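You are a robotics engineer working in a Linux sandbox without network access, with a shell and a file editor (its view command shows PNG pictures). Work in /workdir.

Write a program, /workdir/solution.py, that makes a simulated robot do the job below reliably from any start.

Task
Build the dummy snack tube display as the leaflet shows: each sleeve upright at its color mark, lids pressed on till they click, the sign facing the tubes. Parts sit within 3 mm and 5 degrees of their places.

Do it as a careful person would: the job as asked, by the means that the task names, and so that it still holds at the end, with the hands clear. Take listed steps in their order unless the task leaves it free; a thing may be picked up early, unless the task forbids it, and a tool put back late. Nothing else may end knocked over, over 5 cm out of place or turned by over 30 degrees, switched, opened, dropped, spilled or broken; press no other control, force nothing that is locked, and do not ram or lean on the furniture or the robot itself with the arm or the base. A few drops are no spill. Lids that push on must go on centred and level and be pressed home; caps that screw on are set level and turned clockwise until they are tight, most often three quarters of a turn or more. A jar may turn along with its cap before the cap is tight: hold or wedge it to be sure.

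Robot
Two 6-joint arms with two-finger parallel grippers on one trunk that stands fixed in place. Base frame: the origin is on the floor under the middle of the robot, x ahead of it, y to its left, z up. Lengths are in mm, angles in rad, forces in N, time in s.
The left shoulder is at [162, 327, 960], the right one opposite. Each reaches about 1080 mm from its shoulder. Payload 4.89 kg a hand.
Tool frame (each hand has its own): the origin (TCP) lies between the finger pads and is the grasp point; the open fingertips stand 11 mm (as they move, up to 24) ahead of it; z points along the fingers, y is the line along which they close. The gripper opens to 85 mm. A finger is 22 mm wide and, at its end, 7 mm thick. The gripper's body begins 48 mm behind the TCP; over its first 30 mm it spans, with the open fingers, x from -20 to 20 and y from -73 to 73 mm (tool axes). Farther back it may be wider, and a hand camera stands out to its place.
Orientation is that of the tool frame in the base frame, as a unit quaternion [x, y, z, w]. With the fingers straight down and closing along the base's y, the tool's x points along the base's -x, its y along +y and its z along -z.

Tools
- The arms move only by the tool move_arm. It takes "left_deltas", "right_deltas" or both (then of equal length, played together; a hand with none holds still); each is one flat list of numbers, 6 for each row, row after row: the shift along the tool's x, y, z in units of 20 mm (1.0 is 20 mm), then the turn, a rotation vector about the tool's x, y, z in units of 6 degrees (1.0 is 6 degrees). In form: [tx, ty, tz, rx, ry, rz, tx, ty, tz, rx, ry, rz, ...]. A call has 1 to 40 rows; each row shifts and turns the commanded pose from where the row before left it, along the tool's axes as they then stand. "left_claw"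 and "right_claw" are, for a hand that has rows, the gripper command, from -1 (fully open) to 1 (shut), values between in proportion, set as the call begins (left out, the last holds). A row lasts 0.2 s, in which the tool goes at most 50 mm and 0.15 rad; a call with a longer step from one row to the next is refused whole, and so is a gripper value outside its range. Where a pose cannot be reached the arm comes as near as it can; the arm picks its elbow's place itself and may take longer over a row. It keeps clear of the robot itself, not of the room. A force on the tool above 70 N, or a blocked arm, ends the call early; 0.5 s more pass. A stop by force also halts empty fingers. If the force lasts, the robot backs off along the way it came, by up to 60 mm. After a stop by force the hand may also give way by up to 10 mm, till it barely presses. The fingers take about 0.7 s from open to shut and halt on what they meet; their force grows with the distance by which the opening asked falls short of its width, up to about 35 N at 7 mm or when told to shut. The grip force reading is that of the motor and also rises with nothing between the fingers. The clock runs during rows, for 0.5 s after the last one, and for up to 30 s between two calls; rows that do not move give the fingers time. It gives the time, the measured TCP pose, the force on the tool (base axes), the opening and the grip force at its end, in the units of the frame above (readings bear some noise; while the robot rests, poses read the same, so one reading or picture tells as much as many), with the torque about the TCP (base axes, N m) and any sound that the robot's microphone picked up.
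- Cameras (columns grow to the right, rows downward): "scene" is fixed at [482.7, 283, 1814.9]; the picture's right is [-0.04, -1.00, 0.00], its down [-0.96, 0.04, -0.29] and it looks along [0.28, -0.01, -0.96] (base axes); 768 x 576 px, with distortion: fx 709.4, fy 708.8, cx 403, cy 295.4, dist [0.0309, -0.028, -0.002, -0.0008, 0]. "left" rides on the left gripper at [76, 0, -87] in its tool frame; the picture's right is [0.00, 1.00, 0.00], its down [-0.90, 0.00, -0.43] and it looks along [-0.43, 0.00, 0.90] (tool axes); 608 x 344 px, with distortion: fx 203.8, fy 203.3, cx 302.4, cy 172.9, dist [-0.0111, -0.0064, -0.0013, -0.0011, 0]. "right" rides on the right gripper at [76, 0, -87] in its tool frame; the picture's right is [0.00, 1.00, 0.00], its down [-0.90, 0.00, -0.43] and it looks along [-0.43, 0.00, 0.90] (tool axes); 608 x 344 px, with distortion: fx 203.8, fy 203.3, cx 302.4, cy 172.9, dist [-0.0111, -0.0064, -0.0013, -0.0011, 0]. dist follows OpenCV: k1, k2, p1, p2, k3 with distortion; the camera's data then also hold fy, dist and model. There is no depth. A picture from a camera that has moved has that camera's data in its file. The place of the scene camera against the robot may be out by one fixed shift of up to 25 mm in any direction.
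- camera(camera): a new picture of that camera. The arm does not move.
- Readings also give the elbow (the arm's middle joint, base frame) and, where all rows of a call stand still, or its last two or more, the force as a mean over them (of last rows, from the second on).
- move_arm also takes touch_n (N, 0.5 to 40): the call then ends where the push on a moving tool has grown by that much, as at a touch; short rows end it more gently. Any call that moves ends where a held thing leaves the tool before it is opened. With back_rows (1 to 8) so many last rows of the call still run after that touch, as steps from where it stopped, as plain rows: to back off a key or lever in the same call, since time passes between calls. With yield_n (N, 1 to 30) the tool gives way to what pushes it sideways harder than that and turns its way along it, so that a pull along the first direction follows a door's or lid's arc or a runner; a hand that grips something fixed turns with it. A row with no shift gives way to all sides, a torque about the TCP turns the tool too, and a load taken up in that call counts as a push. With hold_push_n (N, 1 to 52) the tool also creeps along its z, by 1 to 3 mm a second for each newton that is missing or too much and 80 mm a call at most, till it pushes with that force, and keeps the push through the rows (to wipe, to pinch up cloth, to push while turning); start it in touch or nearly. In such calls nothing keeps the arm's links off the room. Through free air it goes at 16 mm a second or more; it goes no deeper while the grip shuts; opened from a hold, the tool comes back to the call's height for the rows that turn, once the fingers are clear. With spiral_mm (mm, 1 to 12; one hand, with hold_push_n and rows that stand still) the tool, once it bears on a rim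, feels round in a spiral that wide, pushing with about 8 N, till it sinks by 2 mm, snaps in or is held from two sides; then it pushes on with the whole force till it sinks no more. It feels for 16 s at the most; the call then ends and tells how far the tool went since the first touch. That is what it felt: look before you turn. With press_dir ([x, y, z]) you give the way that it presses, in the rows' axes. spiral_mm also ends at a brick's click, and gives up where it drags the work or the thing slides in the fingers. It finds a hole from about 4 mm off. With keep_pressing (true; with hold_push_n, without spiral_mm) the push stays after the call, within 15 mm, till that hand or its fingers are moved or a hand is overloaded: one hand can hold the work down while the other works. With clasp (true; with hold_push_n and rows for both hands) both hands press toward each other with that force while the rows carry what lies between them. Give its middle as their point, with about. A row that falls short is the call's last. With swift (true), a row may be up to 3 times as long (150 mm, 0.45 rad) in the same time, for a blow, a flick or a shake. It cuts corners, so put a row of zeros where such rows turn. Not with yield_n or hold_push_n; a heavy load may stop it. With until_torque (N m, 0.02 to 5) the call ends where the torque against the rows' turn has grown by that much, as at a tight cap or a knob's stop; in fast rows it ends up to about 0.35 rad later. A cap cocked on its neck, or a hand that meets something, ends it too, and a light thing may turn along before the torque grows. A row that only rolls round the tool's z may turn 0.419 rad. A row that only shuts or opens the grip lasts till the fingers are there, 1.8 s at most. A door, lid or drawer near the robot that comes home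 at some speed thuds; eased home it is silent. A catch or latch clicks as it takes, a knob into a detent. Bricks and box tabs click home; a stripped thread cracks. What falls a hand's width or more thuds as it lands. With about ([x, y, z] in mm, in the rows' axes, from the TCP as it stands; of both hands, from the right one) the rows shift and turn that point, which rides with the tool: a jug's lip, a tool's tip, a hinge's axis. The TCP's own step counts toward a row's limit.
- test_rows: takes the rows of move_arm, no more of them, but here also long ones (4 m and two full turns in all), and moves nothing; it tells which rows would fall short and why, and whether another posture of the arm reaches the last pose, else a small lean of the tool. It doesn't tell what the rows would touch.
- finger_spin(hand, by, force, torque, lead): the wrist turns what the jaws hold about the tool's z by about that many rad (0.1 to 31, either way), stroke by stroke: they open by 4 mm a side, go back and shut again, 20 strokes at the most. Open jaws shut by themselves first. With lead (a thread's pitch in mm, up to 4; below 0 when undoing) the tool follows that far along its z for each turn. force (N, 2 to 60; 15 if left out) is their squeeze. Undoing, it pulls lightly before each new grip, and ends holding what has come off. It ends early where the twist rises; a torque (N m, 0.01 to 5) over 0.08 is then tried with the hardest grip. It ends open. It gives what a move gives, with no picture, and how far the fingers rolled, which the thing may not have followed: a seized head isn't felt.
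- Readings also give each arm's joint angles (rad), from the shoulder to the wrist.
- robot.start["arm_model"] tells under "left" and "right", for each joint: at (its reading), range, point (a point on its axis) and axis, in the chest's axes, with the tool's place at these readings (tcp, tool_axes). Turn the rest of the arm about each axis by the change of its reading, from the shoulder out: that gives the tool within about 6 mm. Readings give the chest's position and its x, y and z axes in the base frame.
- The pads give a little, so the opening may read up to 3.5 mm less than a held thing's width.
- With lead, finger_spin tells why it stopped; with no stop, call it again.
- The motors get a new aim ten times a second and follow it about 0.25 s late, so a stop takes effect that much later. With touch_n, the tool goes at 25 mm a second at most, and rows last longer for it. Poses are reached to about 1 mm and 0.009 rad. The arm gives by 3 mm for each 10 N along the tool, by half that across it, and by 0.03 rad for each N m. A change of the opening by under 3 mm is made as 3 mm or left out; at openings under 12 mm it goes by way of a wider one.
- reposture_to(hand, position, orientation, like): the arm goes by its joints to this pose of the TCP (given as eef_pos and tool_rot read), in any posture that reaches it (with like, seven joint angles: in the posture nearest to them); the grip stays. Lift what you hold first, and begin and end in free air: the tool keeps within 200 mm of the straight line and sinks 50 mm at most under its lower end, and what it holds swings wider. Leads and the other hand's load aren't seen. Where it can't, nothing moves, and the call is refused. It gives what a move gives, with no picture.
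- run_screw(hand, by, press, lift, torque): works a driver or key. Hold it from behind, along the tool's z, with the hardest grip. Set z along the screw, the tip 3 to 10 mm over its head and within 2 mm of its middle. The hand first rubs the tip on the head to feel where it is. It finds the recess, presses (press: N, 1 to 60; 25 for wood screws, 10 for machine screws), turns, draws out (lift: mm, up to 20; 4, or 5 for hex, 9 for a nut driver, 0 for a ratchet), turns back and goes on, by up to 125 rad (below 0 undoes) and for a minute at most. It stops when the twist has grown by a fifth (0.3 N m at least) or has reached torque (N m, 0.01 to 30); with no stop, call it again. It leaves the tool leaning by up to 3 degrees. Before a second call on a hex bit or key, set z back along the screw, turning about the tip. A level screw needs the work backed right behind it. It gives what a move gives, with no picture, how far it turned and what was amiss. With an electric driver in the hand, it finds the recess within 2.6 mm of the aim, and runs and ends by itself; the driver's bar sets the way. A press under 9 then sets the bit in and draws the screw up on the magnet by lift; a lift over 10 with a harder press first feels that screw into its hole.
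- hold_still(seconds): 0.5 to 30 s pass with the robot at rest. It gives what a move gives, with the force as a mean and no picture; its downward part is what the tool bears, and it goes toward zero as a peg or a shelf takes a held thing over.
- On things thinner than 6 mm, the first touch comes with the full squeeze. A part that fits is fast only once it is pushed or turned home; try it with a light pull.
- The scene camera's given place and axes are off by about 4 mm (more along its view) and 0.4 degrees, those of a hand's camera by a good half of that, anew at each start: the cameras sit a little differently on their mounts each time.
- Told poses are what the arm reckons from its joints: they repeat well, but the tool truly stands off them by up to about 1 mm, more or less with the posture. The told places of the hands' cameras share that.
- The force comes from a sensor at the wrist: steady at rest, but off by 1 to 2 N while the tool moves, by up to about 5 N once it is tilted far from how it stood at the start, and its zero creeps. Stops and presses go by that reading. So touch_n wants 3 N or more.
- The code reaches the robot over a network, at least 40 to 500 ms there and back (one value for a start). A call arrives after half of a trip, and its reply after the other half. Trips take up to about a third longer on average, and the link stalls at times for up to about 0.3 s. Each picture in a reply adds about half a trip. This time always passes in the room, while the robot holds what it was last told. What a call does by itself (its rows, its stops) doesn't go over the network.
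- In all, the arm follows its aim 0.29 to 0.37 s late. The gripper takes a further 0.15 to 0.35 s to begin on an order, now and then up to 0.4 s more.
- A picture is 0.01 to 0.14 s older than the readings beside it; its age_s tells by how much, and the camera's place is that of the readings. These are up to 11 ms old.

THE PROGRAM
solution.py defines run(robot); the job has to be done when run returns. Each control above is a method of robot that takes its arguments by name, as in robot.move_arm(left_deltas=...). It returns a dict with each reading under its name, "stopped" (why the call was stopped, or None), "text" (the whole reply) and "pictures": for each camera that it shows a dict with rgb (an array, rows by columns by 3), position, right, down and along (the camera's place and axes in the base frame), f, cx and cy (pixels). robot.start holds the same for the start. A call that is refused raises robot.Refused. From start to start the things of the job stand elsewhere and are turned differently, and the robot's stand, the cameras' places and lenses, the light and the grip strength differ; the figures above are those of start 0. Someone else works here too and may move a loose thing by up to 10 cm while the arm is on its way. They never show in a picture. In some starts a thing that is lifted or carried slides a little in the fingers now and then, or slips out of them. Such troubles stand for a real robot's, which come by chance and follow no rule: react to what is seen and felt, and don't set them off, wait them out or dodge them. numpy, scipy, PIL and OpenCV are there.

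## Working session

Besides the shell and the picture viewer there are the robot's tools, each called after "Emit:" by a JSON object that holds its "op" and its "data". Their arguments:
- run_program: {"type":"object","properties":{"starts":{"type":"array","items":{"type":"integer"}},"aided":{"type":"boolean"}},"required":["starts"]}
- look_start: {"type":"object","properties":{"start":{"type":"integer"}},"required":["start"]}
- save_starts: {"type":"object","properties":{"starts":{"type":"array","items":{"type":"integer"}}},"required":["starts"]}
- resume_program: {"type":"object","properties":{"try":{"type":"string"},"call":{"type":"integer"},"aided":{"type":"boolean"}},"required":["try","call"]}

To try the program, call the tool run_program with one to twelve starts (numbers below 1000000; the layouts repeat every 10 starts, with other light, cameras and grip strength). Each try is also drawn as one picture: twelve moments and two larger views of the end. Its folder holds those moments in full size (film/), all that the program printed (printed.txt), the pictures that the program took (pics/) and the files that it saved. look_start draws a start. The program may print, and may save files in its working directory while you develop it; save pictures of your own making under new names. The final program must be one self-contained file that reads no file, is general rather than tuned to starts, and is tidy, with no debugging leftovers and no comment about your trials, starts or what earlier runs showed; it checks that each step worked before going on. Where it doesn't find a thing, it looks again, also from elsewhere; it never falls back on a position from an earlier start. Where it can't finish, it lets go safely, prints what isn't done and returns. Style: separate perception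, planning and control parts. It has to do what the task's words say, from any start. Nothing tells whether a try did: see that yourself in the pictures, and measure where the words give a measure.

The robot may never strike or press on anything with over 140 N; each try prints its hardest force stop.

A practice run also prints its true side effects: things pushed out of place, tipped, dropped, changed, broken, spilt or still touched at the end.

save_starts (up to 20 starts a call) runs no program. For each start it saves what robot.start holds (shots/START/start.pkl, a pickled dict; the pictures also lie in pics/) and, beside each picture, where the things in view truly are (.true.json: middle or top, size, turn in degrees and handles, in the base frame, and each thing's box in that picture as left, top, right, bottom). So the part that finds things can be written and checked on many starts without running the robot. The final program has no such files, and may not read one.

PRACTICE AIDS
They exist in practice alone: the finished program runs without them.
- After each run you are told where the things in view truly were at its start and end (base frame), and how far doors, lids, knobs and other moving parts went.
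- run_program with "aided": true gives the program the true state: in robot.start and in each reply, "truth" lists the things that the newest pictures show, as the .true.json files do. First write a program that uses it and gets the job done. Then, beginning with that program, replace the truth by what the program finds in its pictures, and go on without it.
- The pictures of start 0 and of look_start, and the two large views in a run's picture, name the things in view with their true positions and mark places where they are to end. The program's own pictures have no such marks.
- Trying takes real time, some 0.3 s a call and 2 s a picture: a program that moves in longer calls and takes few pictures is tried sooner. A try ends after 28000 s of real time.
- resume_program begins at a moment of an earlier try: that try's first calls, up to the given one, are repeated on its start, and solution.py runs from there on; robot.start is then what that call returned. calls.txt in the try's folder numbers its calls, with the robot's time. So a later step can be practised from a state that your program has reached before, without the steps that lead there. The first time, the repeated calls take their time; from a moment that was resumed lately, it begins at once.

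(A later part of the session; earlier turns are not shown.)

```bash
cd /workdir/dev; cat p3_ctl.py p4_job.py
```

```text
# ======================================================================================
# Control
# ======================================================================================

class Trouble(Exception):
    """A step did not go as planned."""


class Lost(Trouble):
    """The held part has left the fingers."""


class Hand:
    """Moves one hand and keeps its readings.

    Rows count from the commanded pose, which the robot doesn't tell; the aim keeps track of it.
    The camera's told place is steadier than the told tool pose, so each picture trims the latter.
    """

    def __init__(self, rig, name):
        self.rig, self.name = rig, name
        self.arm = Arm(name, rig.robot.start)
        self.trim, self.falls_short = ORIGIN, False
        self.aim = self.frame
        mount = self.frame.inverse() @ camera_frame(rig.robot.start["pictures"][name])
        usual = np.linalg.norm(mount.p - HAND_CAMERA.p) < 3 and angle_between(mount, HAND_CAMERA) < 0.01
        self.mount = HAND_CAMERA if usual else mount

    def _reading(self, key):
        return self.rig.readings[f"{self.name}_{key}"]

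    def _told_frame(self):
        return Frame(np.array(self._reading("eef_pos"), float), Rotation.from_quat(self._reading("tool_rot")).as_matrix())

    @property
    def frame(self):
        """The tool's measured frame."""
        told = self._told_frame()
        return Frame(self.trim.p + told.p, self.trim.R @ told.R)

    @property
    def yaw(self):
        return tool_pose(self.aim)[3]

    @property
    def down(self):
        """The way down in the tool's axes."""
        return [float(value) for value in -self.aim.R[2]]

    @property
    def opening(self):
        return float(self._reading("width"))

    @property
    def grip_force(self):
        return float(self._reading("gripper_force"))

    @property
    def body(self):
        return self.arm.body(self.frame, self.opening)

    def picture(self):
        picture = self.rig.picture(self.name)
        seen, told = camera_frame(picture) @ self.mount.inverse(), self._told_frame()
        self.trim = Frame(seen.p - told.p, seen.R @ told.R.T)
        if not self.falls_short:
            twist = Rotation.from_matrix(seen.R @ self.aim.R.T).as_rotvec()
            play = np.linalg.norm(twist) < 0.02     # the joints' play evens out over several pictures
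            self.aim = Frame(seen.p, turn((0.15 if play else 1.0) * twist) @ self.aim.R)
        return picture

    def _call(self, rows, **options):
        """Why the call was stopped, if it was."""
        options[f"{self.name}_deltas"] = [float(value) for value in np.ravel(rows)]
        try:
            self.rig.move(**options)
        except self.rig.robot.Refused as refusal:
            return f"a move was refused: {refusal}"
        self.falls_short = "out of reach" in self.rig.readings["text"]
        return self.rig.readings["stopped"]

    def follow(self, frames, rest=0, opening=None, **options):
        """Runs through tool frames, one a row, then rests for some rows.

        Tells whether the touch that was asked for ended it. Any other stop is trouble.
        """
        rows = []
        for frame in frames:
            step = self.aim.inverse() @ frame
            rows.append(np.r_[step.p / 20, Rotation.from_matrix(step.R).as_rotvec() / math.radians(6)])
            self.aim = frame
        rows += [np.zeros(6)] * rest
        if opening is not None:
            options[f"{self.name}_claw"] = float(np.clip(1 - opening / 42.5, -1, 1))
        for first in range(0, len(rows), 40):
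            stopped = self._call(rows[first:first + 40], **options)
            if stopped:
                self.aim = Frame(self.frame.p, (self.aim if angle_between(self.aim, self.frame) < 0.02 else self.frame).R)
                if "as much as was asked" in stopped:
                    return True
                raise (Lost if "left the tool" in stopped else Trouble)(stopped)
        return False

    def line(self, *goals, step=20.0, **options):
        """Goes straight to one tool frame after the other."""
        frames = []
        for start, goal in zip((self.aim, *goals), goals):
            spin = Rotation.from_matrix(start.R.T @ goal.R).as_rotvec()
            count = max(1, math.ceil(max(np.linalg.norm(goal.p - start.p), 200 * np.linalg.norm(spin)) / step))
            frames += [Frame(start.p + share * (goal.p - start.p), start.R @ turn(share * spin))
                       for share in np.arange(1, count + 1) / count]
        return self.follow(frames, **options)

    def shift(self, by, **options):
        return self.line(self.aim.shifted(by), **options)

    def grip(self, opening):
        """Sets the fingers' opening and waits for them."""
        self.follow([], rest=3, opening=opening)
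        return self.opening

    def holds(self, width):
        return max(width - 7, width / 3) < self.opening < width + 3 and self.grip_force > 0.6

    def take_hold(self, grasp):
        self.grip(grasp.width - grasp.squeeze)
        return self.holds(grasp.width)

    def back_off(self, distance=60.0):
        self.line(backed(self.aim, distance), step=15.0, rest=2)

    def press_down(self, force):
        """Presses straight down and eases off again, giving way sideways so that nothing is dragged."""
        for push in (force, 1.5):
            self.follow([], rest=6, hold_push_n=push, yield_n=1.5, press_dir=self.down)
        self.aim = self.frame

    def wipe(self, shift, force):
        """Goes along while it presses down."""
        self.shift(shift, step=3.0, rest=2, hold_push_n=force, press_dir=self.down)
        self.aim = Frame(self.frame.p, self.aim.R)


class Rig:
    """The robot: its newest readings, what it has heard and its two hands."""

    def __init__(self, robot):
        self.robot, self.readings = robot, robot.start
        self.hands = [Hand(self, name) for name in ("left", "right")]
        self.snaps = 0

    def move(self, **options):
        self.readings = self.robot.move_arm(**options)
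        self.snaps += any("heard" in line and ("snap" in line or "click" in line)
                          for line in self.readings["text"].splitlines())

    def picture(self, camera):
        return self.robot.camera(camera=camera)["pictures"][camera]


# ======================================================================================
# The job
# ======================================================================================

ATTEMPTS = 10       # at a step; three times as many at the chores that follow other steps
CHORES = ("getting clear", "examining a part")
CALIBRATION_VIEWS = ((0.0, 0.0, 260), (0.0, 0.25, 215), (0.8, 0.0, 195), (1.6, 0.0, 240), (2.5, 0.0, 205),
                     (0.0, -0.4, 215), (-1.6, -0.4, 215), (-1.6, 0.0, 240))     # yaw, lean, distance
HELPER_VIEWS = ((0.0, 0.3, 280), (1.6, 0.0, 280), (-1.6, 0.0, 280))
HOPS = [np.zeros(3)] * 2 + [radius * heading(angle) for radius, count in ((1.4, 6), (2.8, 8))
                            for angle in np.arange(count) * 2 * np.pi / count]
SIGN_HOPS = (0.0, 0.5, -0.5, 1.0, -1.0, 1.6, -1.6, 2.2, -2.2)      # across the slot
SIGN_BITE = 7.0     # how deep the sign's first corner goes before the rest follows


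class Job:
    """Takes the leaflet's steps one by one, checking each.

    The arm that is nearer to the stand does the work; the other helps with what that one can't reach or see.
    """

    def __init__(self, robot):
        self.rig, self.world = Rig(robot), World()
        self.hand, self.helper = self.rig.hands
        self.grasp = None           # of the held thing
        self.attempt = 0            # how often the present step has been tried before
        self.in_trouble = False
        self.snaps_before = 0       # as the newest part was taken
        self.pressed = set()        # the pockets whose lids are home
        self.sign_home = False
        self.sign_bias = 0.0        # across the slot, against the way that the sign was left leaning

    def other(self, hand):
        return self.helper if hand is self.hand else self.hand

    # ---- moving the empty hands

    def planner(self, hand):
        world, other = self.world, self.other(hand)
        obstacles = world.things() + [Body(other.body)] + [world.held] * (world.holder == other.name)
        return Planner(hand.arm, world, obstacles, self.attempt)

    def travel(self, hand, goal, opening=None, margin=20.0):
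        """Takes a hand to a tool frame, over all loose parts. Tells whether there is a way."""
        planner = self.planner(hand)
        balls = np.vstack([hand_balls(width) for width in {hand.opening, hand.opening if opening is None else opening}])
        way = planner.way(hand.aim, goal, balls, margin, self.world.headroom())
        if way:
            hand.follow(planner.frames_along(way, 38.0), rest=2, opening=opening)
        return bool(way)

    def go(self, hand, goal, opening=None):
        """The same, if need be more closely past things, or by way of the hand's parking place."""
        if not (self.travel(hand, goal, opening) or self.travel(hand, goal, opening, 9.0)
                or self.travel(hand, hand.arm.parked(), None, 9.0) and self.travel(hand, goal, opening, 9.0)):
            raise Trouble("there is no free way")

    def park(self, hand, bearing=PARKING_BEARINGS[0]):
        goal = hand.arm.parked(bearing)
        if np.linalg.norm(goal.p - hand.frame.p) > 20 and hand.name != self.world.holder:
            self.go(hand, goal, 85.0)

    def get_clear(self):
        """After trouble, opens a hand that is down among the things and draws it back."""
        for hand in self.rig.hands:
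            gap = self.planner(hand).rate([[hand.frame]], hand_balls(hand.opening))[1][0]
            if gap < 15 and hand.name != self.world.holder:
                hand.grip(min(hand.opening + 14, 85))
                hand.back_off()
        self.in_trouble = False

    # ---- looking

    def look(self, hand):
        view = View(hand.picture(), self.world.cameras[hand.name])
        view.mask_robot(np.vstack([hand.frame.carry(hand_balls(hand.opening)), self.other(hand).body]))
        return view

    def look_from_above(self):
        view = View(self.rig.picture("scene"), self.world.cameras["scene"])
        view.mask_robot(np.vstack([hand.body for hand in self.rig.hands]))
        return view

    def look_at(self, hand, target, distance, cost=None, margin=25.0):
        """A view of a place from a cheap viewpoint, by default with the hand turned as it is. None if there is none."""
        for farther in (0, 60, 130):
            for tool in self.planner(hand).viewpoints(target, distance + farther, cost or posed_like(hand.yaw), margin):
                if self.travel(hand, tool, margin=margin - 5):
                    return self.look(hand)
        return None

    def views_of_stand(self, hand, poses):
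        middle = self.world.stand.frame.p + STAND_HEIGHT * UP
        self.park(self.other(hand))
        views = [self.look_at(hand, middle, distance, posed_like(hand.arm.bearing(middle) + hand.arm.mirror[1] * yaw, lean))
                 for yaw, lean, distance in poses]
        return list(filter(None, views))

    def get_bearings(self):
        """Finds the things, and the true places of the cameras against the stand."""
        world = self.world = World()
        for bearing in np.roll(PARKING_BEARINGS, -self.attempt):
            for hand in self.rig.hands:
                self.park(hand, bearing)
            scene = self.look_from_above()
            world.survey(scene)
            if world.stand and world.sign:
                break
        if world.stand is None:
            raise Trouble("the stand is not in sight")
        self.hand, self.helper = sorted(self.rig.hands,
                                        key=lambda hand: np.linalg.norm(hand.arm.mount - world.stand.frame.p))
        self.park(self.helper)
        hand, as_seen = self.hand, world.stand.frame.p
        views = (self.look_at(hand, as_seen, 330, posed_like(hand.arm.bearing(as_seen) + yaw), FAR) for yaw in (0.0, 0.8, -0.8))
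        if not any(view and world.measure_stand(view) for view in views):
            raise Trouble("the hand's camera doesn't find the stand")
        world.align_scene(scene, as_seen)
        as_seen, views = world.stand.frame.p, self.views_of_stand(hand, CALIBRATION_VIEWS)
        if len(views) < 4 or not world.calibrate_hand(hand.name, views):
            raise Trouble("the views of the stand don't agree")
        world.align_scene(scene, as_seen)
        for view in views:
            world.review(view)
            world.survey(view)
        if not world.read_marks(views):
            raise Trouble("the marks can't be read")
        views = self.views_of_stand(self.helper, HELPER_VIEWS)
        if views:
            world.calibrate_hand(self.helper.name, views)

    def views_of_table(self):
        """Looks from above, then with the hands from more and more places."""
        for hand in self.rig.hands:
            self.park(hand, PARKING_BEARINGS[self.attempt % 3])
        yield self.look_from_above()
        for target, turned in search_targets(self.world):
            for hand in (self.hand, self.helper):
                view = self.look_at(hand, target, 300, posed_like(hand.arm.bearing(target) + turned))
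                self.park(self.helper)
                if view:
                    yield view
                    break

    def search(self):
        """Looks for what is unaccounted for. In the end, it makes do with poorer likenesses."""
        world, views = self.world, []
        for view in self.views_of_table():
            views.append(view)
            world.review(view)
            world.survey(view)
            if world.is_complete():
                return
        for view in views:
            world.survey(view, FAINT)
        if not world.is_complete():
            world.ruled_out.clear()
            raise Trouble("not all things are found")

    def examine(self, part):
        """Looks at a doubted part from three sides, at the end of a fallen core, and feels whether a lid is on its back."""
        world = self.world
        place = np.r_[part.centre[:2], world.table_z + 25]
        for hand in (self.hand, self.helper):
            self.park(self.other(hand))
            directions = [heading(hand.arm.bearing(place) + aside) - 1.2 * UP for aside in (0.0, 1.9, -1.9)]
            views = list(filter(None, (self.look_at(hand, place, 260, looking_along(hand.yaw, direction), 30.0)
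                                       for direction in directions)))
            if len(views) > 1:
                break
        else:
            world.loose.remove(part)
            raise Trouble("its place can't be seen")
        if not world.locate(part, views) or part not in world.loose:
            return
        if part.kind == "core" and not part.upright and not world.check_ends(part, views):
            ways = [side * part.frame.R[:, 2] - 0.7 * UP for side in (-1, 1)]
< truncated lines 340-457 >
...ver its seat."""
        world, hand, part = self.world, self.hand, self.world.held
        shape = SHAPES[part.kind]
        for _ in range(5):
            if not hand.holds(self.grasp.width):
                raise Lost(f"the {part.kind} has left the fingers")
            view = self.look(hand)
            if not world.measure_held(view, hand.frame):
                raise Trouble(f"the {part.kind} is not seen in the fingers")
            if part.frame.tilt > 0.21 or np.linalg.norm((world.grip @ self.grasp.frame).p) > 14:
                raise Trouble(f"the {part.kind} has slid far in the fingers")
            if not world.measure_stand(view, [part]):
                raise Trouble("the stand is not where it was")
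            error = world.seat(index, part.kind) + offset + (shape.entry - shape.seat + 3.5) * UP - part.frame.p
            if np.linalg.norm(error[:2]) > 25:
                raise Trouble("the stand has been moved")
            if part.frame.tilt > 0.025:
                level = np.cross(part.frame.R[:, 2], UP)
                hand.line(hand.aim.turned(level, part.frame.p).shifted(error + 5 * UP), step=8.0, rest=2)
            elif np.linalg.norm(error[:2]) > 0.6 or abs(error[2]) > 2.5:
                hand.shift(error, step=6.0, rest=2)
            else:
                hand.aim = hand.aim.shifted(np.r_[error[:2], 0])
                return

    def insert(self, index):
        """Lowers the held part onto its seat, lifting and aiming anew where it lands on a rim."""
        world, hand, part = self.world, self.hand, self.world.held
        drop = SHAPES[part.kind].entry - SHAPES[part.kind].seat

        def height():
            return (hand.frame @ world.grip).p[2] - world.seat(index, part.kind)[2]

        for number, offset in enumerate(HOPS):
            self.line_up(index, offset)
            if part.kind == "sleeve":       # on a rim, it slides in its light grip
                hand.shift(-13 * UP, step=3.0, touch_n=5, rest=1)
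                world.measure_held(self.look(hand), hand.frame)
            if part.kind != "sleeve" or height() < drop - 4:
                hand.shift(-(height() + 4) * UP, step=3.0 if drop < 30 else 4.5, touch_n=5)
            if height() > 2.5 and part.kind == "lid" and number:
                hand.shift(-(height() + 6) * UP, step=3.0, touch_n=13)
            if height() < 2.5:
                part.frame = Frame(np.r_[(hand.frame @ world.grip).p[:2], world.seat(index, part.kind)[2]])
                return
            hand.line(Frame(hand.frame.p + (drop + 4 - height()) * UP, hand.aim.R), step=6.0, rest=2)
        raise Trouble(f"the {part.kind} doesn't go home")

    def add_part(self, kind):
        """Adds one part of a kind to a pocket that lacks it."""
        world, hand = self.world, self.hand
        parts = [part for part in world.loose if part.kind == kind]
        for part in parts:
            view = kind == "sleeve" and part.color is None and self.look_at(hand, part.centre, 210)
            if view:
                world.measure(view, part)
        plan = plan_seating(self.planner(hand), kind)
        if plan is None and not pairings(world, kind):
            for part in parts:
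                world.doubt(part)
            raise Trouble("no sleeve shows the colour that is wanted")
        if plan is None:
            return self.relocate(parts[self.attempt % len(parts)])
        index, move = plan
        self.take(hand, move)
        self.insert(index)
        part, part.sure = move.thing, False
        self.release(hand)
        view = self.look(hand)
        world.measure_stand(view, [part])
        if not world.measure_placed(view, part, index):
            raise Trouble(f"the {kind} doesn't sit right")
        world.stack(part, index)

    def press_lid(self, index):
        world, hand = self.world, self.hand
        tool = plan_press(self.planner(hand), world.stacks[index][-1].frame.p + SHAPES["lid"].height * UP)
        if tool is None:
            raise Trouble("the lid can't be reached")
        height = self.feel(hand, tool)
        for force in (30, 40, 50) if abs(height) < 4 else ():
            hand.press_down(force)
            if self.rig.snaps > self.snaps_before or force == 50 and self.attempt > 1:
                self.pressed.add(index)
                break
        hand.shift(35 * UP, step=12.0, rest=2)
        if index not in self.pressed:
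            world.unstack(index)
            raise Trouble("the lid doesn't click home")

    # ---- handling the sign

    def inspect_sign(self, hand):
        """Measures the upright sign from both ends of its front, or as near to that as the arm gets."""
        world, sign, views = self.world, self.world.sign, []
        for aside, across in ((-0.3, 0.6), (0.3, 0.6), (0.0, -0.6)):
            direction = sign.frame.R @ [aside, across, -0.8]
            view = self.look_at(hand, sign.centre, 290, looking_along(hand.yaw, direction), 35.0)
            if view and world.held and not views:
                world.measure_held_sign(view, self.other(hand).frame)
            if view and world.sign_is_in_slot():
                world.register(view, 1.5)
            views += filter(None, [view])
            if len(views) >= 2 and world.measure_sign(views):
                return views
        if world.held is None:
            world.doubt(sign)
        raise Trouble("the sign is not where it was")

    def grip_sign(self, hand, move, views):
        world = self.world
        self.go(hand, look_pose(world, move.pick), move.opening)
        view = self.look(hand)
        if world.sign_is_gone(view) or not world.measure_sign(views + [view]):
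            raise Trouble("the sign is not where it was")
        if hand.line(move.pick, touch_n=6, rest=1):
            raise Trouble("the fingers met something on their way to the sign")
        hand.picture()
        hand.shift(move.pick.p - hand.frame.p, rest=1)
        if not hand.take_hold(move.grasp):
            raise Trouble("the grip on the sign failed")
        hand.picture()
        if world.held:
            self.release(self.other(hand))
        self.grasp = move.grasp
        world.take_up(world.sign, hand.name, between_pads(hand.frame.inverse() @ world.sign.frame))

    def fetch_sign(self):
        """Brings the sign over the slot, by way of the helper if the working arm can't reach it."""
        world, hand, helper = self.world, self.hand, self.helper
        self.park(helper)
        if world.held is None and plan_sign(self.planner(hand)) is None:
            self.park(hand)
            views = self.inspect_sign(helper)
            move = plan_handover(self.planner(helper), self.planner(hand))
            if move is None:
                raise Trouble("the sign can't be taken")
            self.grip_sign(helper, move, views)
            self.carry(helper, move.hover)
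        views = self.inspect_sign(hand)
        move = plan_sign(self.planner(hand))
        if move is None:
            raise Trouble("the sign needs another grasp")
        self.grip_sign(hand, move, views)
        self.park(helper)
        self.carry(hand, move.hover)

    def measure_sign_in_hand(self):
        """The holding hand's camera sees the sign only edge-on, so another one sees whether it has slid."""
        world, helper, slot = self.world, self.helper, self.world.slot()
        front, back = (slot.R @ [0, side, -0.7] for side in (1, -1))
        view = (self.look_at(helper, slot.p + 70 * UP, 340, looking_along(helper.yaw, front, back), 40.0)
                or self.look_from_above())
        if world.register(view, view.calibration.slack):
            world.measure_held_sign(view, self.hand.frame)

    def line_up_sign(self, corner, across):
        """Brings the sign's near corner just over the slot."""
        world, hand, sign = self.world, self.hand, self.world.sign
        for _ in range(3):
            view = self.look(hand)
            sign.frame = hand.frame @ world.grip
            if not world.measure_stand(view, [sign]):
                raise Trouble("the stand is not where it was")
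            slot = world.slot()
            entry = sign_entry(slot, corner, 3.0).shifted(across * slot.R[:, 1])
            error = entry.to_world(corner) - sign.frame.to_world(corner)
            if np.linalg.norm(error) > 45:
                raise Trouble("the stand has been moved")
            if angle_between(entry, sign.frame) > 0.025:
                hand.line(entry.shifted(6 * UP) @ world.grip.inverse(), step=5.0, rest=2)
            elif abs(error @ slot.R[:, 1]) > 0.4 or np.linalg.norm(error) > 1.5:
                hand.shift(error, step=5.0, rest=2)
            else:
                hand.aim = hand.aim.shifted(error * [1, 1, 0])
                return

    def insert_sign(self):
        """Sets the corner under the hand into the slot, then lets the rest of the edge follow."""
        world, hand, corner = self.world, self.hand, near_corner(self.world.grip.inverse())

        def held():
            world.sign.frame = hand.frame @ world.grip
            return world.sign.frame

        for number, across in enumerate(SIGN_HOPS):
            if number % 3 == 0:
                self.measure_sign_in_hand()
            self.line_up_sign(corner, across)
            slot = world.slot()
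            hand.shift(-(3.0 + SIGN_BITE) * UP, step=1.0, touch_n=3)
            depth = SLOT_DEPTH - slot.to_local(held().to_world(corner))[2]
            if depth > SIGN_BITE - 2.5:
                break
            hand.shift((depth + 3.0) * UP, step=4.0, rest=2)
        else:
            raise Trouble("the sign doesn't find the slot")
        hand.picture()
        press = math.copysign(2.0 + min(self.attempt, 3), corner[0])    # on the slot's end, so that the far corner fits
        error = corner + (press, 0, SLOT_DEPTH - SIGN_BITE) - slot.to_local(held().to_world(corner))
        hand.shift(slot.R @ (error * [1, 0, 1]), step=2.0, touch_n=5)
        hand.line(hand.aim.turned(math.asin(held().R[2, 0]) * slot.R[:, 1], held().to_world(corner)), step=2.0, touch_n=5)
        hand.shift(-0.7 * press * slot.R[:, 0], step=1.0)
        hand.shift(-(SLOT_DEPTH - SIGN_BITE + 3) * UP, step=2.0, touch_n=5)
        hand.picture()
        held()
        self.measure_sign_in_hand()
        if not world.sign_is_in_slot():
            raise Trouble("the sign doesn't go down the slot")

    def straddle_sign(self):
        """Brings the open fingers astride the sign in its slot."""
        hand, upright = self.hand, self.world.slot() @ self.grasp.frame
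        self.go(hand, backed(upright, 55), SIGN_OPENING)
        hand.picture()
        if hand.line(upright, touch_n=6, rest=1):
            raise Trouble("the fingers met something on their way to the sign")

    def steady_sign(self):
        hand, slot = self.hand, self.world.slot()
        for across, step in steadying_strokes(slot, hand.frame, hand.grip(STEADYING_OPENING)):
            hand.picture()
            error = across + self.sign_bias - slot.to_local(hand.frame.to_world(PAD))[1]
            hand.shift(error * slot.R[:, 1], step=step, rest=2)
        hand.back_off(50.0)

    def add_sign(self):
        world, hand, sign = self.world, self.hand, self.world.sign
        if world.holder == hand.name:
            self.carry(hand, sign_entry(world.slot(), near_corner(world.grip.inverse()), HOVER) @ world.grip.inverse())
        elif world.held or not world.sign_is_in_slot():
            self.fetch_sign()
        else:
            self.straddle_sign()
        if world.held:
            self.insert_sign()
            world.let_go()
        self.steady_sign()
        self.park(self.helper)
        sign.error = 2.0
        self.inspect_sign(hand)
        if world.sign_is_in_slot():
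            self.sign_home = abs(world.sign_lean()) < 2.2
            self.sign_bias = np.clip(self.sign_bias - np.sign(world.sign_lean()), -2, 2)

    def find_sign(self):
        world = self.world
        world.rest = world.sign = None
        self.search()

    # ---- the whole

    def next_step(self):
        """The name and the action of what is to be done next, or None."""
        world = self.world
        if self.in_trouble:
            return "getting clear", self.get_clear
        if world.marks is None:
            return "finding the stand", self.get_bearings
        if world.held and world.held.kind in SHAPES:
            return f"putting a {world.held.kind} aside", self.put_aside
        if world.held:
            return "setting up the sign", self.add_sign
        for part in world.loose:
            if not part.sure:
                return "examining a part", partial(self.examine, part)
        if not world.is_complete():
            return "finding all things", self.search
        if not world.sign.sure:
            return "finding the sign", self.find_sign
        for part in world.loose:
            if not world.stands_free(part):
                return f"setting a {part.kind} upright", partial(self.relocate, part)
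        for index, stack in enumerate(world.stacks):
            if len(stack) == len(SHAPES) and index not in self.pressed:
                return "pressing a lid", partial(self.press_lid, index)
        for kind in SHAPES:
            if world.open_pockets(kind):
                return f"adding a {kind}", partial(self.add_part, kind)
        return None if self.sign_home else ("setting up the sign", self.add_sign)

    def undone(self):
        """What the display still lacks."""
        lacks = [f"{list(SHAPES)[level]} {index + 1}" for level in range(len(SHAPES))
                 for index, stack in enumerate(self.world.stacks) if len(stack) <= level]
        lacks += [f"the press on lid {index + 1}" for index in range(3) if index not in self.pressed]
        return lacks + ["the sign"] * (not self.sign_home)

    def try_step(self, name, action):
        try:
            action()
        except Trouble as trouble:
            print(f"{name}: {trouble}")
            self.in_trouble = True
            if isinstance(trouble, Lost) and self.world.held:
                self.world.held.frame = self.holding_hand().frame @ self.world.grip
                self.world.doubt(self.world.let_go())

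    def run(self):
        attempts = collections.Counter()
        while step := self.next_step():
            key = step[0], len(self.undone())
            self.attempt = attempts[key]
            attempts[key] += 1
            if self.attempt == ATTEMPTS * (3 if step[0] in CHORES else 1):
                break
            self.try_step(*step)
        if self.world.held:
            self.try_step("letting go", partial(self.set_down, self.holding_hand()))
        for hand in self.rig.hands:
            self.try_step("parking", partial(self.park, hand))
        print(f"Not done: {', '.join(self.undone())}." if self.undone() else "The display is built.")


def run(robot):
    Job(robot).run()
```

```bash
cd /workdir/dev; sed -n 176,300p p4_job.py; ls /workdir/tmp/synth1.txt; wc -l /workdir/tmp/synth1.txt;  grep -E "FAIL|x[0-9]|short" /workdir/tmp/synth1.txt | cut -c1-260
```

```text
        if not world.locate(part, views) or part not in world.loose:
            return
        if part.kind == "core" and not part.upright and not world.check_ends(part, views):
            ways = [side * part.frame.R[:, 2] - 0.7 * UP for side in (-1, 1)]
            views.append(self.look_at(hand, part.centre, 240, looking_along(hand.yaw, *ways), 30.0))
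            world.check_ends(part, filter(None, views))
        if part.kind == "lid" and world.stands_free(part):
            tool = plan_press(self.planner(hand), part.frame.to_world(SHAPES["lid"].height * UP))
            if tool and self.feel(hand, tool) < -5:
                part.frame = part.frame @ upside_down(SHAPES["lid"].height)
            hand.shift(35 * UP * bool(tool), step=12.0, rest=2)

    def feel(self, hand, tool, step=3.0):
        """Lowers the shut fingertips till they touch. Returns how far above this tool frame that is."""
        self.go(hand, tool.shifted(30 * UP), 0.0)
        hand.picture()
        if not hand.line(tool.shifted(8 * UP), step=5.0, touch_n=4):
            hand.line(tool.shifted(-8 * UP), step=step, touch_n=4)
        return hand.frame.p[2] - tool.p[2]

    # ---- handling a round part

    def take(self, hand, move):
        """Grips a part and carries it over its goal."""
        world, part, grasp, color = self.world, move.thing, move.grasp, move.thing.color
        self.park(self.other(hand))
        self.go(hand, look_pose(world, move.pick), move.opening)
        if part not in world.review(self.look(hand)) and not (part.sure and self.attempt > 1):
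            world.doubt(part)
            raise Trouble(f"the {part.kind} is not where it was")
        ways_in = [move.pick, backed(move.pick, 20), backed(move.pick, 45)]
        spare, gap = self.planner(hand).without(part).rate([ways_in], hand_balls(move.opening))
        if part.color != color or spare[0] < 0 or gap[0] < 2:
            raise Trouble(f"the {part.kind} needs another grasp")
        part.sure = False
        if hand.line(backed(move.pick, 50), move.pick, touch_n=8, rest=1):
            raise Trouble(f"the fingers met something on their way to the {part.kind}")
        if world.measure(self.look(hand), part) is False:
            raise Trouble(f"the {part.kind} is no longer there")
        if np.linalg.norm(move.pick.p - hand.frame.p) > 1.2:
            hand.shift(move.pick.p - hand.frame.p, touch_n=8)
        if not hand.take_hold(grasp):
            raise Trouble(f"the grip on the {part.kind} failed")
        view = self.look(hand)
        part.frame = part.frame.shifted(-hand.frame.to_local(part.centre)[1] * hand.frame.R[:, 1])
        world.measure(view, part, least_share=0.25)
        part.sure, self.grasp, self.snaps_before = True, grasp, self.rig.snaps
        world.take_up(part, hand.name, hand.frame.inverse() @ part.frame)
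        self.carry(hand, move.hover)

    def lift(self, hand):
        """The tool's frame once the held thing is clear, and the grasp as it now is."""
        world = self.world
        world.held.frame = hand.frame @ world.grip
        return (lift_pose(hand.arm, hand.aim, clear_height(world, world.held)),
                replace(self.grasp, frame=world.grip.inverse()))

    def carry(self, hand, hover):
        world, planner, (lift, grasp) = self.world, self.planner(hand), self.lift(hand)
        way = carrying_way(planner, world.held, grasp, lift, hover)
        if way is None:
            raise Trouble(f"there is no way for the {world.held.kind}")
        hand.line(lift, step=7.0)
        hand.follow(planner.frames_along(way, 22.0), rest=2)
        world.held.frame = hand.frame @ world.grip

    def release(self, hand):
        self.world.let_go()
        hand.grip(self.grasp.width + 12)
        hand.back_off()

    def set_down(self, hand):
        """Lowers the held thing till it touches, or till the hand all but does, and lets go.

        How it comes to rest remains to be seen.
        """
        world, thing, balls = self.world, self.world.held, hand.body
        thing.frame = hand.frame @ world.grip
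        lowest = min(thing.surface()[:, 2].min() + 2, (balls[:, 2] - balls[:, 3])[balls[:, 3] > 5].min() - 2)
        hand.shift((world.table_z - lowest) * UP, step=3.0, touch_n=4)
        thing.frame = hand.frame @ world.grip
        world.doubt(thing)
        self.release(hand)

    def holding_hand(self):
        return next(hand for hand in self.rig.hands if hand.name == self.world.holder)

    def put_aside(self):
        """Sets the held part down on the table, to be taken anew."""
        hand, (lift, grasp) = self.holding_hand(), self.lift(self.holding_hand())
        hover = plan_setting_down(self.planner(hand), self.world.held, grasp, lift)
        if hover is None:
            raise Trouble("there is no place for it")
        self.carry(hand, hover)
        self.set_down(hand)

    def relocate(self, part):
        """Leaves a part upright, or nearer to that, where the working arm can take it.

        If it is hemmed in, a neighbour is moved away instead, or it is dragged into the open.
        """
        for thing, hand in itertools.product([part] + neighbours(self.world, part), (self.hand, self.helper)):
            move = plan_relocation(self.planner(hand), thing, self.hand.arm)
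            if move:
                self.take(hand, move)
                self.world.measure_held(self.look(hand), hand.frame)
                return self.set_down(hand)
        self.world.doubt(part)
        for hand in (self.hand, self.helper):
            plan = None if self.world.stands_free(part) else plan_drag(self.planner(hand), part)
            if plan:
                return self.drag(hand, *plan)
        raise Trouble(f"the {part.kind} can't be taken")

    def drag(self, hand, tool, shift):
        self.park(self.other(hand))
        if abs(self.feel(hand, tool, 1.0)) < 7:
            hand.wipe(shift, 3.5)
        hand.shift(35 * UP, step=8.0, rest=2)

    def line_up(self, index, offset):
        """Brings the held part upright and just over its seat."""
        world, hand, part = self.world, self.hand, self.world.held
        shape = SHAPES[part.kind]
        for _ in range(5):
/workdir/tmp/synth1.txt
267 /workdir/tmp/synth1.txt
82 ok st865,338@-102 sg825,-135@-120 l8 r3 handover sceneview  21s setting up the sign: the sign can't be taken x2
104 ok st878,323@-102 sg873,-128@-133 l8 r3 handover  17s setting up the sign: the sign can't be taken x2
150 FAIL st764,332@102 sg810,-86@-147 l8 r3  17s adding a sleeve: the sleeve can't be taken x10; Not done: sleeve 1, lid 1, lid 2, lid 3, the press on lid 1, the press x1
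149 FAIL st808,302@-100 sg794,-105@170 l8 r3  31s adding a lid: the lid can't be taken x10; Not done: lid 1, the press on lid 1, the sign. x1
270 FAIL st799,323@-6 sg803,-146@175 l8 r3  22s adding a sleeve: the sleeve can't be taken x1; examining a part: its place can't be seen x1; finding all things: not all things are found x10; Not done: sleeve 2, lid 1, lid 2, lid 3, the press on lid 1, the pres
```

```bash
cd /workdir/dev; sed -n 1,360p p2_plan.py
```

```text
# ======================================================================================
# Planning
# ======================================================================================

FLIP = np.diag([-1.0, 1.0, -1.0])


def tool_frames(poses):
    """Places and axes for rows of (x, y, z, yaw, lean, roll).

    With all angles zero the fingers point down and the hand's camera looks along +x. The lean
    is about the closing line: above zero it lowers the camera, below zero it raises it.
    """
    poses = np.atleast_2d(poses)
    axes = Rotation.from_euler("ZYX", poses[:, 3:] * [1, -1, 1]).as_matrix() @ FLIP
    return poses[:, :3], axes


def tool_frame(place, yaw, lean=0.0, roll=0.0):
    places, axes = tool_frames(np.r_[place, yaw, lean, roll])
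    return Frame(places[0], axes[0])


def tool_pose(frame):
    axes = frame.R @ FLIP
    return np.r_[frame.p, math.atan2(axes[1, 0], axes[0, 0]), math.asin(np.clip(axes[2, 0], -1, 1)),
                 math.atan2(axes[2, 1], axes[2, 2])]


LINK_RADII = np.array([50.0, 66.0, 66.0, 66.0, 50.0, 50.0, 50.0, 75.0])
PARKING_BEARINGS = (0.6, 0.9, 0.1)      # the later ones uncover other parts of the table


class Arm:
    """Kinematics of one arm in its elbow-up posture; the left arm mirrors the right one."""

    def __init__(self, name, start):
        model = start["arm_model"][name]
        point, axis = np.array(model["point"]), np.array(model["axis"])
        across = axis[1]
        wrist = point[6] + axis[6] * ((point[5] - point[6]) @ axis[6])

        def span(a, b):
            return np.linalg.norm(b - a - across * ((b - a) @ across))

        self.name = name
        self.mount = np.array(start["chest position"]) + point[0]
        self.mirror = np.array([1.0, -np.sign(point[0][1]), 1.0])
        self.upper, self.fore = span(point[1], point[3]), span(point[3], point[4])
        self.longest = self.upper + self.fore - 4.0
        self.offset = abs((wrist - point[0]) @ across)
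        self.link = np.linalg.norm(wrist - point[5])
        self.tool = np.linalg.norm(np.array(model["tcp"]) - wrist)
        self.roll_limit = model["range"][6][1]

    def solve(self, places, axes):
        """For each pose: the reach to spare (mm; below zero it fails), the last joint, the links."""
        z, x = axes[:, :, 2] * self.mirror, axes[:, :, 0] * self.mirror
        wrist = (places - self.mount) * self.mirror - self.tool * z
        far = np.maximum(np.hypot(wrist[:, 0], wrist[:, 1]), self.offset + 1)
        swing = np.arctan2(wrist[:, 1], wrist[:, 0]) - np.arcsin(self.offset / far)
        out = np.stack([np.cos(swing), np.sin(swing), 0 * swing], 1)
        across = np.cross(UP, out)
        link = unit(np.cross(z, across))
        knee = wrist - self.link * link
        hinge = knee - self.offset * across
        r, h = (hinge * out).sum(1), hinge[:, 2]
        span = np.hypot(r, h)
        bend = np.arccos(np.clip((span ** 2 + self.upper ** 2 - self.fore ** 2) / (2 * span * self.upper), -1, 1))
        rise = np.arctan2(h, r) + bend
        elbow = self.upper * (np.cos(rise)[:, None] * out + np.sin(rise)[:, None] * UP)
        roll = np.arctan2(-(np.cross(z, link) * x).sum(1), -(link * x).sum(1))
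        spare = np.minimum.reduce([
            self.longest - span, span - 230.0, r - 120.0,
            500 * (self.roll_limit - 0.07 - np.abs(roll)),
            500 * (0.85 - np.abs((z * across).sum(1))),
            500 * (1.3 - np.abs(swing))])
        links = np.stack([wrist + 55 * z, wrist, knee, hinge, 0.75 * hinge + 0.25 * elbow,
                          0.5 * (hinge + elbow), 0.25 * hinge + 0.75 * elbow, elbow], 1)
        return spare, roll, links * self.mirror + self.mount

    def body(self, tool, opening):
        """The arm and its hand as balls in the base frame."""
        links = np.vstack([self.solve(tool.p[None], tool.R[None])[2][0], self.mount])
        along = np.linspace(0, len(links) - 1, 41)
        columns = [np.interp(along, np.arange(len(links)), column) for column in (*links.T, np.r_[LINK_RADII, 70.0])]
        return np.vstack([np.stack(columns, 1), tool.carry(hand_balls(opening))])

    def parked(self, bearing=PARKING_BEARINGS[0]):
        """A tool frame high and near the mount, swung outward by the bearing."""
        return tool_frame(self.mount + 380 * heading(-bearing * self.mirror[1]) + 140 * UP, 0.0)

    def bearing(self, place):
        return math.atan2(place[1] - self.mount[1], place[0] - self.mount[0])

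    def to_polar(self, pose):
        """(distance, bearing, z, yaw, lean, roll) about the mount, the yaw as the wrist can reach it."""
        distance, bearing = math.dist(pose[:2], self.mount[:2]), self.bearing(pose)
        roll = self.solve(*tool_frames(pose))[1][0]
        middle = bearing - self.mirror[1] * roll
        return np.r_[distance, bearing, pose[2], middle + wrap(pose[3] - middle), pose[4:]]

    def from_polar(self, polar):
        poses = np.array(np.atleast_2d(polar), float)
        distance, bearing = poses[:, 0].copy(), poses[:, 1].copy()
        poses[:, 0] = self.mount[0] + distance * np.cos(bearing)
        poses[:, 1] = self.mount[1] + distance * np.sin(bearing)
        return poses


def part_balls(kind):
    """A part as balls in its own frame."""
    if kind == "sign":
        points = np.r_[grid(np.linspace(-96, 96, 13), [0], [4]), grid(np.linspace(-96, 96, 7), [0], (35, 70, 105, 140, 176))]
        return np.c_[points, np.full(len(points), 4.0)]
    shape = SHAPES[kind]
    levels = np.linspace(5, shape.height - 5, 4) if shape.height > 40 else [5.0]
    points = [(shape.radius - 5) * heading(angle) + z * UP for angle in np.arange(10) * np.pi / 5 for z in levels]
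    return np.c_[points + [5 * UP], np.full(len(points) + 1, 5.5)]


@dataclass(eq=False)
class Body:
    """Balls (x, y, z, radius) in the base frame that are in an arm's way."""
    balls: np.ndarray

    def surface(self):
        return np.r_[self.balls[:, :3] - self.balls[:, 3:], self.balls[:, :3] + self.balls[:, 3:]]

    def distance(self, points):
        """With some room to spare, as the robot keeps its arms well apart."""
        return (cdist(points, self.balls[:, :3]) - 1.4 * self.balls[:, 3]).min(1) - 5.0


FAR = 45.0          # gaps beyond this are not told apart
YAWS = np.radians(np.arange(0, 360, 10))
CAMERA_AIM = unit(np.array([-0.25, 0.0, 0.97]))     # the middle of what the fingers leave free


def arches(a, b):
    """Ways between two polar poses that go up, across and down; the later ones turn the hand near the mount."""
    for distance, z in itertools.product((None, 520.0, 400.0), max(a[2], b[2]) + np.arange(50, 260, 40)):
        rise, fall = ([end, np.r_[end[:2], z, end[3:]]] + [np.r_[distance, end[1], z, end[3], 0, 0]] * bool(distance)
                      for end in (a, b))
        yield rise + fall[::-1]


def cheapest_route(points, costs, passable):
    """The points on a route from the first to the second. Only the legs of the likeliest routes are checked."""
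    checked = np.zeros(costs.shape, bool)
    for _ in range(300):
        before = dijkstra(costs, indices=1, return_predecessors=True)[1]
        if before[0] < 0:
            break
        route = [0]
        while route[-1] != 1:
            route.append(before[route[-1]])
        for i, j in zip(route, route[1:]):
            if not checked[i, j] and not passable(points[[i, j]]):
                costs[i, j] = costs[j, i] = 0
                break
            checked[i, j] = checked[j, i] = True
        else:
            return list(points[route])
    return None


class Planner:
    """Checks poses and finds ways for one arm among obstacles. From a step's third attempt on, its choices vary."""

    def __init__(self, arm, world, obstacles, attempt=0):
        self.arm, self.world, self.attempt = arm, world, attempt
        self.obstacles = {thing: (thing.surface().min(0), thing.surface().max(0)) for thing in obstacles}
        self.random = np.random.default_rng(attempt)

    def without(self, *things):
        return Planner(self.arm, self.world, [thing for thing in self.obstacles if thing not in things], self.attempt)

    def whim(self, count):
        return np.clip(self.attempt - 1, 0, 3) * self.random.random(count)

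    def check(self, places, axes, balls):
        """For each pose: the reach to spare, the least gap to any thing, and each ball's height over the table."""
        spare, _, links = self.arm.solve(places, axes)
        centres = np.concatenate([np.einsum("nij,bj->nbi", axes, balls[:, :3]) + places[:, None], links], 1)
        radii = np.broadcast_to(np.r_[balls[:, 3], LINK_RADII], centres.shape[:2])
        heights = centres[..., 2] - radii - self.world.table_z
        low, high = centres - (radii + FAR)[..., None], centres + (radii + FAR)[..., None]
        least, most = low.min((0, 1)), high.max((0, 1))
        gaps = np.full(radii.shape, FAR)
        for thing, (thing_low, thing_high) in self.obstacles.items():
            if (least < thing_high).all() and (most > thing_low).all():
                near = ((low < thing_high) & (high > thing_low)).all(-1)
                gaps[near] = np.minimum(gaps[near], thing.distance(centres[near]) - radii[near])
        return spare, gaps.min(1), heights

    def rate(self, choices, balls):
        """For each choice, a list of tool frames: the least reach to spare and the least gap.

        The fingertips may come down to the table.
        """
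        frames = list(itertools.chain(*choices))
        spare, gaps, heights = self.check(np.array([f.p for f in frames]), np.array([f.R for f in frames]), balls)
        heights[:, :len(balls)] += 12.0 * (balls[:, 3] <= 4)
        gaps = np.minimum(gaps, heights.min(1))
        return spare.reshape(len(choices), -1).min(1), gaps.reshape(len(choices), -1).min(1)

    def sees(self, eye, target):
        """Whether nothing stands between a place and the surroundings of a target."""
        line = np.linspace(eye, target + 45 * unit(eye - target), 40)
        return all(thing.distance(line).min() > 6 for thing in self.obstacles)

    def _sample(self, corners, step):
        """Poses along polar corners; each corner comes twice, so that the arm does not cut it."""
        pieces = []
        for a, b in zip(corners, corners[1:]):
            change = np.abs(b - a)
            length = np.linalg.norm([change[0], change[1] * max(a[0], b[0]), change[2]])
            count = max(1, math.ceil(max(length / step, np.linalg.norm(change[3:]) / min(0.125, step / 200))))
            pieces.append(np.linspace(a, b, count + 1))
        return self.arm.from_polar(self._within_reach(np.vstack(pieces)))

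    def _within_reach(self, polar):
        """Draws polar poses in toward the mount as far as the arm's length asks."""
        polar = np.array(polar)
        for _ in range(4):
            links = self.arm.solve(*tool_frames(self.arm.from_polar(polar)))[2]
            beyond = np.linalg.norm(links[:, 3] - self.arm.mount, axis=1) - self.arm.longest
            if beyond.max() <= -0.2:
                break
            polar[:, 0] -= np.where(beyond > -0.2, 1.1 * (beyond + 0.5), 0)
        return polar

    def _waypoints(self, a, b, lowest):
        """Polar poses through which a way from a to b may lead."""
        random = np.random.default_rng(self.attempt)
        top = max(a[2], b[2])
        points = []
        for end in (a, b):
            for z in {a[2], b[2], top + 30, top + 70, top + 130, top + 200}:
                points += [np.r_[distance, end[1], z, turned[3:]] for turned in (a, b)
                           for distance in (end[0], end[0] - 130, 470.0)]
        for share in random.uniform(-0.1, 1.1, 260):
            point = a + share * (b - a)
            point[3:] = (a + np.clip(share + random.normal(0, 0.3), 0, 1) * (b - a))[3:]
            point[:2] += random.normal(0, (90, 0.12))
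            point[2] = random.choice([lowest, lowest + 24, random.uniform(lowest, top + 120)])
            point[3] += random.normal(0, 0.25)
            point[4] *= random.choice([1.0, 1.0, 0.5, 0.0])
            points.append(point)
        return self._within_reach(points)

    def way(self, start, goal, balls, margin, floor, keep_low=False):
        """Polar corners of a free way between two tool frames, or None.

        All balls stay the floor's height over the table. With keep_low the way rather leads round
        things than over them, so that a part that slips out has not far to fall.
        """
        a, b = self.arm.to_polar(tool_pose(start)), self.arm.to_polar(tool_pose(goal))
        ends = np.array([start.p, goal.p])
        end_spare, end_gaps, end_heights = self.check(ends, np.array([start.R, goal.R]), balls)
        end_heights = end_heights.min(1)

        def free(poses):
            places, axes = tool_frames(poses)
            spare, gaps, heights = self.check(places, axes, balls)
            away = np.linalg.norm(places[:, None] - ends, axis=-1)
            return ((spare >= np.minimum(0, (end_spare - 0.5 + 0.1 * away).min(1)))
                    & (gaps >= np.minimum(margin, (end_gaps - 1 + 0.2 * away).min(1)))
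                    & (heights.min(1) >= np.minimum(floor, (end_heights - 1 + 0.5 * away).min(1))))

        def passable(corners):
            poses = self._sample(corners, 12.0)
            return free(poses).all() and np.abs(np.diff(self.arm.solve(*tool_frames(poses))[1])).max() < 1

        if not keep_low and passable([a, b]):
            return [a, b]
        lowest = (ends[:, 2] - end_heights).max() + floor + 4
        points = self._waypoints(a, b, lowest)
        points = np.vstack([a, b, points[free(self.arm.from_polar(points))]])

        def lengths(some):
            poses = self.arm.from_polar(some) * [1, 1, 1, 90, 120, 120]
            dearness = 1 + keep_low * np.clip((poses[:, 2] - lowest) / 35, 0, 3)
            return cdist(poses, poses) * (dearness[:, None] + dearness) / 2

        short_legs = cheapest_route(points, lengths(points) ** 2 + 3000, passable)
        if short_legs:
            points = np.array([a, b] + short_legs[1:-1])
            return cheapest_route(points, lengths(points) + 25, passable) or short_legs
        return next(filter(passable, arches(a, b)), None)

    def frames_along(self, corners, step):
        return [Frame(p, R) for p, R in zip(*tool_frames(self._sample(corners, step)))][1:]

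    def viewpoints(self, target, distance, cost, margin):
        """The three cheapest tool frames from which the hand's camera has a free view of a target."""
        angles = grid(YAWS, np.arange(-5, 5) * 0.2, [0])
        axes = tool_frames(np.c_[np.zeros_like(angles), angles])[1]
        places = target - axes @ (HAND_CAMERA.p + distance * CAMERA_AIM)
        spare, gaps, heights = self.check(places, axes, hand_balls(85.0))
        good = np.flatnonzero((spare > 12) & (gaps >= margin) & (heights.min(1) > self.world.headroom()))
        costs = [cost(*angles[i, :2], axes[i] @ CAMERA_AIM) for i in good] + 0.3 * self.whim(len(good))
        tools = (Frame(places[i], axes[i]) for i in good[costs.argsort()])
        return list(itertools.islice((tool for tool in tools if self.sees(tool.to_world(HAND_CAMERA.p), target)), 3))

    def costs(self, choices, balls, least_gap):
        """What each choice of tool frames costs for being tight or far; infinite where it can't be done."""
        costs = np.full(len(choices), np.inf)
        downward = [i for i, (tool, *_) in enumerate(choices) if tool.R[2, 2] < -0.2 and abs(tool.R[2, 1]) < 0.5]
        if downward:
            spare, gaps = self.rate([choices[i] for i in downward], balls)
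            tightness = 2.0 * np.maximum(least_gap + 9 - gaps, 0) + 0.3 * (FAR - gaps) + 0.8 * np.maximum(14 - spare, 0)
            costs[downward] = np.where((spare > 1) & (gaps > least_gap), tightness, np.inf)
        return costs + 12 * self.whim(len(costs))


def posed_like(yaw, lean=0.0):
    """The cost of a viewpoint that should have this yaw and lean."""
    return lambda its_yaw, its_lean, _: abs(wrap(its_yaw - yaw)) + 3 * abs(its_lean - lean)


def looking_along(yaw, *directions):
    """The cost of a viewpoint that should look one of these ways, with the hand not far from this yaw."""
    return lambda its_yaw, its_lean, aim: (np.linalg.norm(aim - unit(np.array(directions)), axis=1).min()
                                           + 0.15 * abs(its_lean) + 0.06 * abs(wrap(its_yaw - yaw)))


def search_targets(world):
    """Places for a hand's camera to look at, each with a turn of the hand: first where a thing was last seen."""
    middle = world.stand.frame.p
    first = middle if world.last_seen is None else np.r_[world.last_seen[:2], world.table_z]
    others = sorted(middle + grid((-110, 130), (-480, -240, 0, 240, 480), [0]), key=lambda p: np.linalg.norm(p - first))
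    return [(first, 0.0), (first, 1.2), (first, -1.2)] + [(place, 0.0) for place in others]


# ---- moving things

LIFT = 20.0
HOVER = 11.0        # over the height at which a thing meets its place
LEAN_COSTS = {0: 0, -12: 6, 12: 9, -20: 12, 20: 14, -28: 20, 28: 22, -35: 28, 35: 30, -42: 36, 42: 38}
WAYS_TO_LEAVE = {"core": [(0, 0), (20, 0), (90, 0)], "sleeve": [(0, 0), (20, 0), (90, 0)],    # tilt (degrees), height
                 "weight": [(0, 0), (30, 0), (45, 0), (60, 0), (130, 0)],
                 "lid": [(0, 0), (30, 0), (60, 0), (60, 12), (60, 24), (55, 36), (180, 0)]}
DRAG = 42.0
STEEP_LEAN_COSTS = {-50: 40, 50: 41, -58: 43, 58: 44, -65: 46, 65: 47, -72: 49, 72: 50, -80: 52, 80: 53}


@dataclass
class Grasp:
    """The tool's frame in that of a thing, the width that the fingers meet there and their squeeze."""
    frame: Frame
    width: float
    squeeze: float
    cost: float = 0.0


@dataclass
class Move:
```

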